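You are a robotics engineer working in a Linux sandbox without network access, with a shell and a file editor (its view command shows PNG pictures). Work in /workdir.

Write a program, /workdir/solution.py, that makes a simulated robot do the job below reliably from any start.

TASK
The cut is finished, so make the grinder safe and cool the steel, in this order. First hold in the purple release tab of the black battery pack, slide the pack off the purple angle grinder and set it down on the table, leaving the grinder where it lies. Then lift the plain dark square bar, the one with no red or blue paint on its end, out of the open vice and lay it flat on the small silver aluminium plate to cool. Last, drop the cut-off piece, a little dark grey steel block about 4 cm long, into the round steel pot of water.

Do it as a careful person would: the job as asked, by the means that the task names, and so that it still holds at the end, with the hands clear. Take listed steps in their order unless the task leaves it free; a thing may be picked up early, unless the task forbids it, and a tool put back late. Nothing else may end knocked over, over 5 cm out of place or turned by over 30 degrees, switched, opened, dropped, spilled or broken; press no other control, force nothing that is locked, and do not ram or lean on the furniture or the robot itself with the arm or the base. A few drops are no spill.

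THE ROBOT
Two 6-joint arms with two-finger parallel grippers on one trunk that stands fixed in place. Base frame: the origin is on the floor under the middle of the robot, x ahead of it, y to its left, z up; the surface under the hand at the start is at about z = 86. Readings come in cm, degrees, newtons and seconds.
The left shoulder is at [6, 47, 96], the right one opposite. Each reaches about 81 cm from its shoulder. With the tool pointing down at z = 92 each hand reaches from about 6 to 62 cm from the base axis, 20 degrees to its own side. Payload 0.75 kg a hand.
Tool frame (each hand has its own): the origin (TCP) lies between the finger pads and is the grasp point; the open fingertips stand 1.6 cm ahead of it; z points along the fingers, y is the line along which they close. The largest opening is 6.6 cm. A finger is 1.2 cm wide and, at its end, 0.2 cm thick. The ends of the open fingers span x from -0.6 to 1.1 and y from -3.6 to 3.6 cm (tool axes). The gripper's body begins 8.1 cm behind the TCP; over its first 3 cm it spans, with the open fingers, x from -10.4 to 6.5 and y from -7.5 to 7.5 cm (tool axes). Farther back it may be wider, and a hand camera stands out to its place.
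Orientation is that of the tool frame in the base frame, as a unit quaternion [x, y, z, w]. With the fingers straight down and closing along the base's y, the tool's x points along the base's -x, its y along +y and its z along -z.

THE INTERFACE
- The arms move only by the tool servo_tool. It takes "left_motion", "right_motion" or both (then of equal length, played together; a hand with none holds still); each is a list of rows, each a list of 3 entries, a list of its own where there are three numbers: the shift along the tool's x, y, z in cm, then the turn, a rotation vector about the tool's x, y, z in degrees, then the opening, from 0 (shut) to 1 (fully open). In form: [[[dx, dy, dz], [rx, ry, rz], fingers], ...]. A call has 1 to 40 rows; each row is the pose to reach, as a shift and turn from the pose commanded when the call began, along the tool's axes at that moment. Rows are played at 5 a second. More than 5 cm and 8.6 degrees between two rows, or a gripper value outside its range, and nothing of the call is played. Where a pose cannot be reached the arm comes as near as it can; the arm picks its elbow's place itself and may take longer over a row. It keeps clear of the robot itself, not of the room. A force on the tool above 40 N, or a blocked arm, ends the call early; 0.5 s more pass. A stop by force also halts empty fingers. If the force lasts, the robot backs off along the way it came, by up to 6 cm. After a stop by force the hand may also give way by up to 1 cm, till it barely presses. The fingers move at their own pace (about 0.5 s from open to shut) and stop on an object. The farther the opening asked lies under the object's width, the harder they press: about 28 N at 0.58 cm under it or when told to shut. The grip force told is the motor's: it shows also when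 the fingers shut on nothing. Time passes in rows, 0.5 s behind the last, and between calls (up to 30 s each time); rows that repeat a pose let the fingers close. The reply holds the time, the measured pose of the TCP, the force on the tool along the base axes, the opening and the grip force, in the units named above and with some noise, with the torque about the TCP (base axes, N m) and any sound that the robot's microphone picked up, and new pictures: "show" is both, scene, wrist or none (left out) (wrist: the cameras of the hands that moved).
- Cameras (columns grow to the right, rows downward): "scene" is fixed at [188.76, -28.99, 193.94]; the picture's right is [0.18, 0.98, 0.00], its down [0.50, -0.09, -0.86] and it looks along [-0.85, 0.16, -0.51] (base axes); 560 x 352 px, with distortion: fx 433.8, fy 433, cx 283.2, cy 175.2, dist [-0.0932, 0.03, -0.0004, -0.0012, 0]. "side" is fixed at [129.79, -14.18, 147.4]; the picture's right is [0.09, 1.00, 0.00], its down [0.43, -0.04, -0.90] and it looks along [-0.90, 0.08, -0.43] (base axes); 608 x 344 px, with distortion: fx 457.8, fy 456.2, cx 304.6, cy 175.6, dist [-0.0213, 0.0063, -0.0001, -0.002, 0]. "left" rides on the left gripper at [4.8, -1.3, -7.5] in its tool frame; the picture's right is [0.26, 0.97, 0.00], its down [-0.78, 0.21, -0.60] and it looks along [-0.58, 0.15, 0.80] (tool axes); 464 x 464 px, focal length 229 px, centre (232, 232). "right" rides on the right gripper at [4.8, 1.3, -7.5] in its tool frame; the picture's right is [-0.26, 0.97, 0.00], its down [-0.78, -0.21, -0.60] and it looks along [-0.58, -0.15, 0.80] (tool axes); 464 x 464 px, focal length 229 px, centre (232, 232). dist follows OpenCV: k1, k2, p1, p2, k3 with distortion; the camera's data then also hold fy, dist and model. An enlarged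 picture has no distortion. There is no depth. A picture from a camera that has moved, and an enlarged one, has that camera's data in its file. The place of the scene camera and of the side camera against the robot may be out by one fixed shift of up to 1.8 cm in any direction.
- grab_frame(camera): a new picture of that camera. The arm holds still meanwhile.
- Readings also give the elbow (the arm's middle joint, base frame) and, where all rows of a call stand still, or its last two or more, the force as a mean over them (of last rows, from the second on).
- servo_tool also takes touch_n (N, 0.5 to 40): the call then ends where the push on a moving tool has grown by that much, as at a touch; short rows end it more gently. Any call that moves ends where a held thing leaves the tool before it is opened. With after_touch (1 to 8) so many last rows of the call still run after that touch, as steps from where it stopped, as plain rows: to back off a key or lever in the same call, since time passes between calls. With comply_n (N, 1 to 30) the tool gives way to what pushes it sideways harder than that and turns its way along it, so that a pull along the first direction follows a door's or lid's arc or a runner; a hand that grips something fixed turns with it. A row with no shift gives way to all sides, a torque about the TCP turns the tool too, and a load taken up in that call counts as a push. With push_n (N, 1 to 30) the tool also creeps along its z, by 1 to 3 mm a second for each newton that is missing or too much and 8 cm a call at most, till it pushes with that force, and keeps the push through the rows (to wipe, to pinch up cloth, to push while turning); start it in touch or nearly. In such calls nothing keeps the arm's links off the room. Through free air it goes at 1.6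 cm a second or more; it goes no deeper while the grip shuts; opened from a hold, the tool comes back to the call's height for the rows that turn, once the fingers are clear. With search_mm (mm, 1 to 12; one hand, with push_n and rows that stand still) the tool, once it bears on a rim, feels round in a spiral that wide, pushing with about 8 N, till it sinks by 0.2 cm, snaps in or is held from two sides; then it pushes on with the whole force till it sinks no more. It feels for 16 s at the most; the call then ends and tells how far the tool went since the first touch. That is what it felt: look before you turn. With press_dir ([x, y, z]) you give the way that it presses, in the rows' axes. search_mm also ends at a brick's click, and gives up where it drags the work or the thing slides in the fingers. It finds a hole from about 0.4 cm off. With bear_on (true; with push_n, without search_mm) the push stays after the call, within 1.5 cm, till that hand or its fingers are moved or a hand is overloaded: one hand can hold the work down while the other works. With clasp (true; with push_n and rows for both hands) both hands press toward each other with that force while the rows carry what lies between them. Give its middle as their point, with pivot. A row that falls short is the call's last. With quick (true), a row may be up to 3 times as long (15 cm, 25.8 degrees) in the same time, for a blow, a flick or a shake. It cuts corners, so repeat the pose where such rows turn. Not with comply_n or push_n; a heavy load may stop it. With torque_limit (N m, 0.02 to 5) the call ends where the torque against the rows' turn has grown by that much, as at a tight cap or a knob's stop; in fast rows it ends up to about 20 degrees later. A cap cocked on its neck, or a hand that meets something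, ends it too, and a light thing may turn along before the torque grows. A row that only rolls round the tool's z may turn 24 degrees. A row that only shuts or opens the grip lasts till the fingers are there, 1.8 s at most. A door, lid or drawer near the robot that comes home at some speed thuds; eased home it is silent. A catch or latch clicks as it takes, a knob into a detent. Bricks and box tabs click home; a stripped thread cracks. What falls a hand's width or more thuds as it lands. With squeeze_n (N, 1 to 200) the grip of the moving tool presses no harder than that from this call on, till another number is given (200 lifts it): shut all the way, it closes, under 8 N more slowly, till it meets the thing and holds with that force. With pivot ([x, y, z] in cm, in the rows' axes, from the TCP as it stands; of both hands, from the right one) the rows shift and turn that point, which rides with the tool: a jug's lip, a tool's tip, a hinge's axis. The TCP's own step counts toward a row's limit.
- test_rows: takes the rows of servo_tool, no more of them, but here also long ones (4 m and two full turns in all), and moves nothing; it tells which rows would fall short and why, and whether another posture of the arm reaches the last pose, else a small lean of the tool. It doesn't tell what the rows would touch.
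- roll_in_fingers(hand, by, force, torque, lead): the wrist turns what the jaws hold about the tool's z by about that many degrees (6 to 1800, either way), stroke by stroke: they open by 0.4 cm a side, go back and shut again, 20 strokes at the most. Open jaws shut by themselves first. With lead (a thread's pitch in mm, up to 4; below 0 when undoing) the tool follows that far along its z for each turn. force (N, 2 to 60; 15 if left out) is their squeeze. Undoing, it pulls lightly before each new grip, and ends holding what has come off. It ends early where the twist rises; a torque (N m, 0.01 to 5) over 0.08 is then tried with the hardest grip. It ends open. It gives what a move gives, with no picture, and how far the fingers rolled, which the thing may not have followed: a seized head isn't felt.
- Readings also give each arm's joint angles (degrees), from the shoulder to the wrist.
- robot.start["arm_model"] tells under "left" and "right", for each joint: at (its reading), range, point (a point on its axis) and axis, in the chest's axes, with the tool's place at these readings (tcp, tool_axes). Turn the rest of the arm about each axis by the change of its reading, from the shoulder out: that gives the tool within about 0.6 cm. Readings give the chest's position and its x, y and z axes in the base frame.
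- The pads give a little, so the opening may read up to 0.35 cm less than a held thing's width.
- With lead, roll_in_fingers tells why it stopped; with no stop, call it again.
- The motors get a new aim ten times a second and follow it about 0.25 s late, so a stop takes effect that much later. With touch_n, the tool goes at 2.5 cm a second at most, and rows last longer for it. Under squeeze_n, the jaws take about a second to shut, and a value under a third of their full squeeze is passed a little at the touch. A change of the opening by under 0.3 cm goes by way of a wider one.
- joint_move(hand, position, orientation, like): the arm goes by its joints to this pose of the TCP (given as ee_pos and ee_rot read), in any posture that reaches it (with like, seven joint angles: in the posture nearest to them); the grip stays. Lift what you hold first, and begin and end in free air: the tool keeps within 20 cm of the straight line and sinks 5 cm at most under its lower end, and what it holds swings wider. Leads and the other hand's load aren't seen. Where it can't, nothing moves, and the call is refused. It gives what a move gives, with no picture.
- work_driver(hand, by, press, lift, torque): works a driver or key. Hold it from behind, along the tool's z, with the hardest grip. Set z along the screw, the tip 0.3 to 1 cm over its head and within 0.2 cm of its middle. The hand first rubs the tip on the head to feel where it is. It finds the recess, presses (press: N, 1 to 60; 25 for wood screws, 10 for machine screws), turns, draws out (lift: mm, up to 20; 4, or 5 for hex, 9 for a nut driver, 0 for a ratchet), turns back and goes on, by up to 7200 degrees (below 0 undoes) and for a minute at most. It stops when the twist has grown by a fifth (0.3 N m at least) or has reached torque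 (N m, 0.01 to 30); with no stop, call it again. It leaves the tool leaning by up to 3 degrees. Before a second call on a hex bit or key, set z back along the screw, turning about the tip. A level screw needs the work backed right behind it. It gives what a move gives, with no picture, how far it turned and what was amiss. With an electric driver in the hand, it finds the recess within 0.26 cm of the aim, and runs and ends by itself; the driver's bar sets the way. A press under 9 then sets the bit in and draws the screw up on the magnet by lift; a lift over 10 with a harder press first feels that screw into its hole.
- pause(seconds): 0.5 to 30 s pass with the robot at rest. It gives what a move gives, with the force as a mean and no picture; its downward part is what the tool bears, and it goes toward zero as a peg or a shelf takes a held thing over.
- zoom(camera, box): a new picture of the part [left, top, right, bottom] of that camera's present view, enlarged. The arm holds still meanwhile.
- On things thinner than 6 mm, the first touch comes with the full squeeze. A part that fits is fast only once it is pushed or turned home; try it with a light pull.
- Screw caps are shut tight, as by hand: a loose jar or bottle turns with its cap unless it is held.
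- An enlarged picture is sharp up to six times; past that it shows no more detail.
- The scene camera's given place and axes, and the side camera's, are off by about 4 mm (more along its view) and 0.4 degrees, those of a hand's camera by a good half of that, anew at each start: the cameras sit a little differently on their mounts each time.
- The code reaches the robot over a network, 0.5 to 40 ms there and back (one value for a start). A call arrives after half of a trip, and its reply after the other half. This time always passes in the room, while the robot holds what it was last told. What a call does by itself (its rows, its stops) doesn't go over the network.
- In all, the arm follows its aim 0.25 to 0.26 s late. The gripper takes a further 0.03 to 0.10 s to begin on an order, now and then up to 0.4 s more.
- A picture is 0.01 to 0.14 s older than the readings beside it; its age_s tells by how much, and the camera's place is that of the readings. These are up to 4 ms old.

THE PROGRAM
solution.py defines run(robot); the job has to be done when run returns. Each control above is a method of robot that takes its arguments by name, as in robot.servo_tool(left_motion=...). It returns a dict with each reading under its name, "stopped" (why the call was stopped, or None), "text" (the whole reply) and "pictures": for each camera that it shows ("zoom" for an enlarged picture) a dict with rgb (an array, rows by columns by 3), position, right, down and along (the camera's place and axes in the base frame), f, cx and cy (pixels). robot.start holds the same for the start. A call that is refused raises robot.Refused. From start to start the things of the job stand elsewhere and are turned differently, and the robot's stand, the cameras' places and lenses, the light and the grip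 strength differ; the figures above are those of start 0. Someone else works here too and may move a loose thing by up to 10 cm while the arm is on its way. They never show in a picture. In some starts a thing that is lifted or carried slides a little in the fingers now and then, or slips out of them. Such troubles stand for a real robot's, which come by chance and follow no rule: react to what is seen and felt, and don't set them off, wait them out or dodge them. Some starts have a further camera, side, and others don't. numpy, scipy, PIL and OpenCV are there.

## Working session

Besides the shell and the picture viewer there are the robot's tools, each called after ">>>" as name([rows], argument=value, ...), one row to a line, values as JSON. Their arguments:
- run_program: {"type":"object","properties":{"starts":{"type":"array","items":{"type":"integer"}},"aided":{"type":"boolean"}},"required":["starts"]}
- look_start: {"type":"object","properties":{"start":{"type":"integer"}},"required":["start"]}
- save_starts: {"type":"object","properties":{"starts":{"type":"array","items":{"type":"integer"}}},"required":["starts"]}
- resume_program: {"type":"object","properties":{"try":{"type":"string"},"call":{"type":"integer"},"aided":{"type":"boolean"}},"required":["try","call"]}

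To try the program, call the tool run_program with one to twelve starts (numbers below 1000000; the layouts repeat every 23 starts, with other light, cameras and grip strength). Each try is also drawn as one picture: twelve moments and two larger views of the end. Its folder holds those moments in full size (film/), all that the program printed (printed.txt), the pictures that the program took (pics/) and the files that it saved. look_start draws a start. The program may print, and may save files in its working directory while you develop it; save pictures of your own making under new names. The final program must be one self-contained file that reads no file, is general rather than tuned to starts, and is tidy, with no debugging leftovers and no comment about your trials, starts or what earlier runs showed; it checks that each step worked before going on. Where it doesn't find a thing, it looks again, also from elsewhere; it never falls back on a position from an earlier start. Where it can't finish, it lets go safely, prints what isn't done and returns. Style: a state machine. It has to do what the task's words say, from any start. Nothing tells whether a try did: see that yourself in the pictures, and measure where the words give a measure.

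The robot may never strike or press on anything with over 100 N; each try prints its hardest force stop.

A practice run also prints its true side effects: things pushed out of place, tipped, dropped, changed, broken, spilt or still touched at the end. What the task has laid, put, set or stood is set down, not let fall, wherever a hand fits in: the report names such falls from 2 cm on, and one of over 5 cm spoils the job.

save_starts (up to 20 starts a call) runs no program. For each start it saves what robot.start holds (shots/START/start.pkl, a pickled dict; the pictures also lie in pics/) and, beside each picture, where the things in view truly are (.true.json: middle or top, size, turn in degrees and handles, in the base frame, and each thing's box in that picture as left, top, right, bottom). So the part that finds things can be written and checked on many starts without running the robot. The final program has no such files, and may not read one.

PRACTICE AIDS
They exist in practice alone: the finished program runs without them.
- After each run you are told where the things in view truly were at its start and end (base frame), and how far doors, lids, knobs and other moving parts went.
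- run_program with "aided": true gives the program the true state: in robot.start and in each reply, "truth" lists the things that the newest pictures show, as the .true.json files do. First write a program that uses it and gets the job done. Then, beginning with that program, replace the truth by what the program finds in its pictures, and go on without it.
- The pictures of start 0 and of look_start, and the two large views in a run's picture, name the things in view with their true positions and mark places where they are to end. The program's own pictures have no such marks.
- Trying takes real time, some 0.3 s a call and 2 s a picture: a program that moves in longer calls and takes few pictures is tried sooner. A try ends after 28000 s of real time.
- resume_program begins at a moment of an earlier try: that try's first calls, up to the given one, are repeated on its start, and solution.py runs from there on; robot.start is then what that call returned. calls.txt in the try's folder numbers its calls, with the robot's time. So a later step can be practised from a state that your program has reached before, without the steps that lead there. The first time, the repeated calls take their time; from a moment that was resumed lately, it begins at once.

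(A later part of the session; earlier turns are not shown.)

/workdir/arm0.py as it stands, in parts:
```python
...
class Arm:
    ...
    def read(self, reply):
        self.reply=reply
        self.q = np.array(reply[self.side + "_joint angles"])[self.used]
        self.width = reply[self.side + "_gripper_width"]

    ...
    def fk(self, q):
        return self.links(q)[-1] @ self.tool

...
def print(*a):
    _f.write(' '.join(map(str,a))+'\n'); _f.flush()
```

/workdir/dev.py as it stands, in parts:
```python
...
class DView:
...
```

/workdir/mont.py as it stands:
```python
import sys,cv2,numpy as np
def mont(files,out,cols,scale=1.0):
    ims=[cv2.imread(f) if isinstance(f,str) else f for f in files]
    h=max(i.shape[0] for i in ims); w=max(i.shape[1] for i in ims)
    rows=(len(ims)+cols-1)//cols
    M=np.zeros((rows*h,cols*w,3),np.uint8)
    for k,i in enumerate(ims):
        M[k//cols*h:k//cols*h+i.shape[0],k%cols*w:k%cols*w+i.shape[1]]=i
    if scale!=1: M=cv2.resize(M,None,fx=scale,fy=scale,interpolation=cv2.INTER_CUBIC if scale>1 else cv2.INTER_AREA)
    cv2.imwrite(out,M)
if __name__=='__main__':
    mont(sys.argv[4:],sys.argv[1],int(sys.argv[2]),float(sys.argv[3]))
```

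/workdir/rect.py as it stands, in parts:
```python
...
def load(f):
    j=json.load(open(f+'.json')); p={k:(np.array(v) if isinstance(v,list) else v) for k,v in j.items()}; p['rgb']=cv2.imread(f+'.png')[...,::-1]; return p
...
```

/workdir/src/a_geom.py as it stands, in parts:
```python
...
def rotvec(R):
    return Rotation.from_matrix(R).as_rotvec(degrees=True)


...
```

View /workdir/v/a.png

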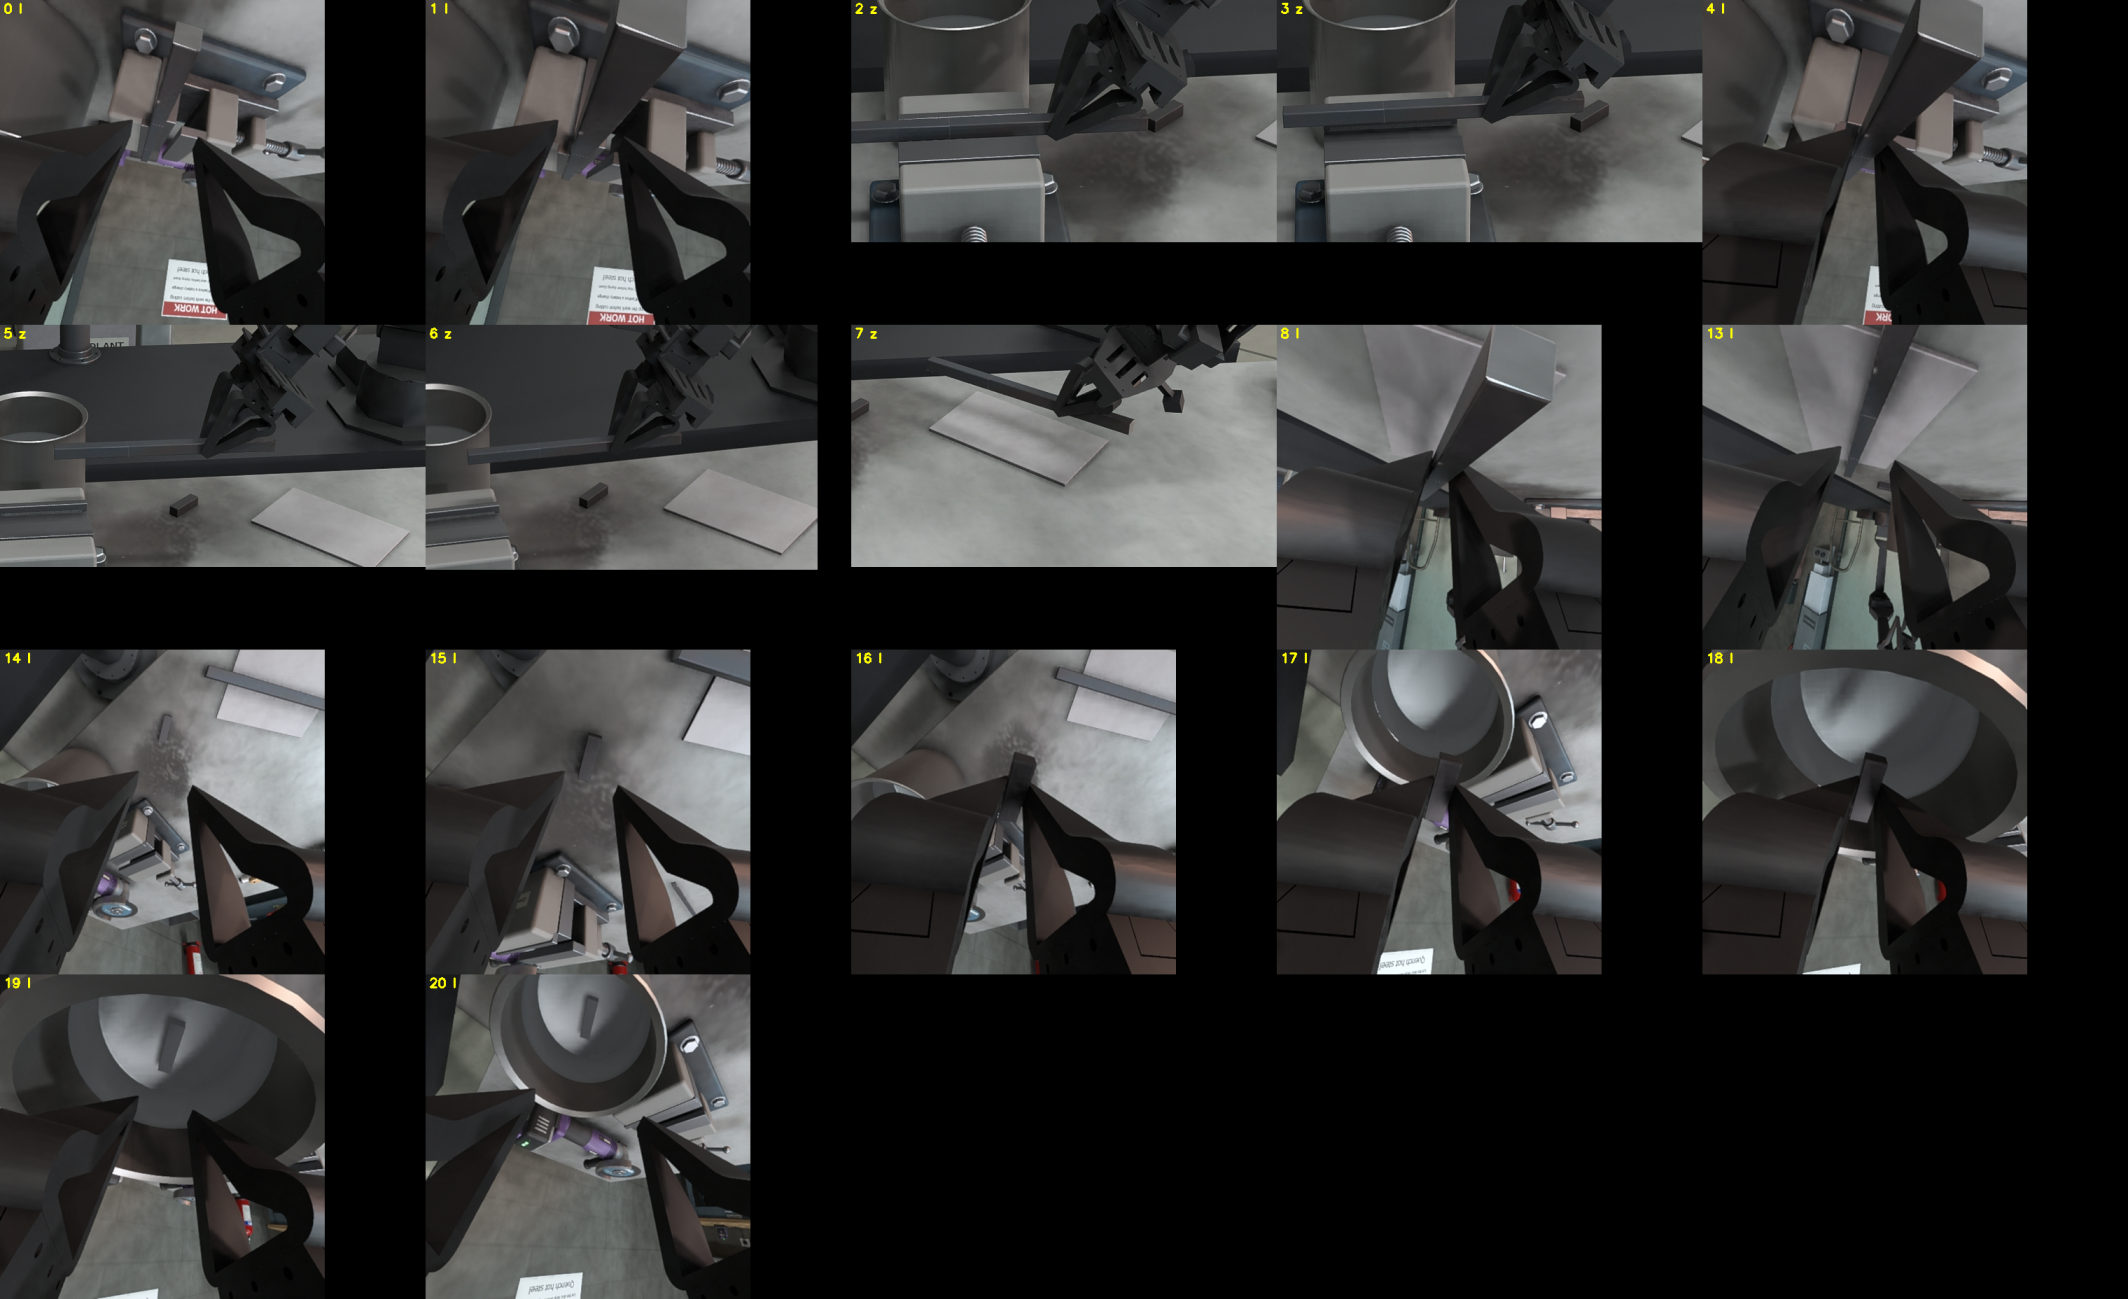

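```bash
cd /workdir && head -c 1500 runs/015_start0/calls.txt; python3 - <<'E'
from dev import *
exec(open('arm0.py').read().split('import pickle')[0])
class F: pass
rb=F(); rb.start=pickle.load(open('shots/0/start.pkl','rb'))
print(rb.start.keys()); print(rb.start['arm_model']['left'])
print({k:v for k,v in rb.start['pictures']['scene'].items() if k!='rgb'})
L=pickle.load(open('runs/015_start0/log.pkl','rb')); A=Arm(rb,'left')
for e in L:
    if e['tag']=='l':
        m=~A.fk(e['left'])@DView(e['pic']).pose; print(m.p,rotvec(m.R),e['pic'].get('age_s'))
print({k:v for k,v in L[2]['pic'].items() if k!='rgb'})
E
```

```text
1 4.8 s servo_tool
2 7.3 s servo_tool
3 8.4 s servo_tool
4 9.5 s servo_tool
5 10.6 s servo_tool
6 10.6 s grab_frame
7 13.1 s servo_tool
8 14.2 s servo_tool
9 14.2 s grab_frame
10 16.0 s servo_tool
11 16.0 s zoom
12 18.3 s servo_tool
13 18.3 s zoom
14 18.3 s grab_frame
15 20.9 s servo_tool
16 20.9 s zoom
17 31.4 s pause
18 31.4 s zoom
19 34.8 s servo_tool
20 36.5 s servo_tool
21 36.5 s zoom
22 36.5 s grab_frame
23 39.3 s servo_tool
24 39.3 s zoom
25 40.4 s servo_tool
26 40.4 s zoom
27 41.7 s servo_tool
28 41.8 s zoom
29 43.3 s servo_tool
30 43.3 s zoom
31 45.0 s servo_tool
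32 46.7 s servo_tool
33 46.7 s grab_frame
34 49.1 s servo_tool
35 54.0 s servo_tool
36 55.9 s servo_tool
37 55.9 s grab_frame
38 58.4 s servo_tool
39 59.5 s servo_tool
40 59.5 s grab_frame
41 62.3 s servo_tool
42 64.0 s servo_tool
43 67.1 s servo_tool
44 67.1 s grab_frame
45 69.4 s servo_tool
46 69.4 s grab_frame
47 71.2 s servo_tool
48 71.2 s grab_frame
49 72.9 s servo_tool
50 72.9 s grab_frame
51 74.8 s servo_tool
52 76.5 s servo_tool
53 76.5 s grab_frame
dict_keys(['stopped', 'text', 'clock', 'left_ee_pos', 'left_ee_rot', 'left_contact_force', 'left_wrist_torque', 'left_gripper_width', 'left_grip_force', 'left_joint angles', 'left_elbow', 'right_ee_pos', 'right_ee_rot', 'right_contact_force', 'right_wrist_torque', 'right_gripper_width', 'right_grip_force', 'right_joint angles', 'right_elbow', 'chest position', 'chest axes', 'pictures', 'arm_model'])
{'at': [0.1, -18.33, 0.0, 87.39, -0.07, 111.48, 0.11], 'range': [[-175.0, 175.0], [-104.0, 70.0], [0.0, 0.0], [2.0, 178.0], [-175.0, 175.0], [-105.0, 126.0], [-175.0, 175.0]], 'point': [[6.0, 47.0, -4.81], [6.0, 47.0, 0.0], [6.0, 47.0, 0.0], [2.22, 47.01, 30.35], [20.89, 46.97, 37.5], [30.23, 46.96, 41.07], [30.14, 46.97, 30.6]], 'axis': [[0.0, 0.0, -1.0], [0.0018, 1.0, 0.0], [0.0, 0.0, 0.0], [0.0018, 1.0, 0.0], [-0.9339, 0.0017, -0.3575], [0.0014, 1.0, 0.0011], [0.0094, -0.0011, 1.0]], 'slides': [False, False, False, False, False, False, False], 'tcp': [30.05, 46.98, 21.1], 'tool_axes': [[-1.0, -0.0014, 0.0086], [-0.0014, 1.0, 0.0011], [-0.0086, 0.0011, -1.0]]}
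{'position': array([188.76, -28.99, 193.94]), 'right': array([0.18, 0.98, 0.  ]), 'down': array([ 0.5 , -0.09, -0.86]), 'along': array([-0.85,  0.16, -0.51]), 'f': 433.8, 'cx': 283.2, 'cy': 175.2, 'fy': 433.0, 'dist': array([-0.09,  0.03, -0.  , -0.  ,  0.  ]), 'model': 'radial', 'age_s': 0.049}
[ 4.71 -1.26 -7.46] [-31.19 -24.    72.48] 0.034
[ 4.77 -1.18 -7.51] [-31.27 -23.89  72.39] 0.048
[ 4.66 -1.24 -7.52] [-31.27 -24.04  72.44] 0.045
[ 4.73 -1.21 -7.49] [-31.2  -24.    72.39] 0.049
[ 4.75 -1.21 -7.54] [-31.22 -23.96  72.45] 0.031
[ 4.7  -1.31 -7.5 ] [-31.19 -24.    72.4 ] 0.031
[ 4.72 -1.27 -7.5 ] [-31.13 -23.93  72.5 ] 0.045
[ 4.7  -1.28 -7.51] [-31.12 -23.91  72.42] 0.052
[ 4.71 -1.27 -7.51] [-31.17 -23.97  72.45] 0.043
[ 4.65 -1.26 -7.54] [-31.22 -24.05  72.37] 0.03
[ 4.67 -1.27 -7.5 ] [-31.19 -24.01  72.4 ] 0.029
[ 4.69 -1.31 -7.51] [-31.21 -24.02  72.4 ] 0.053
{'position': array([129.79, -14.18, 147.4 ]), 'right': array([0.09, 1.  , 0.  ]), 'down': array([ 0.43, -0.04, -0.9 ]), 'along': array([-0.9 ,  0.08, -0.43]), 'f': 1848.4, 'cx': 231.1, 'cy': -38.1, 'age_s': 0.092}
```

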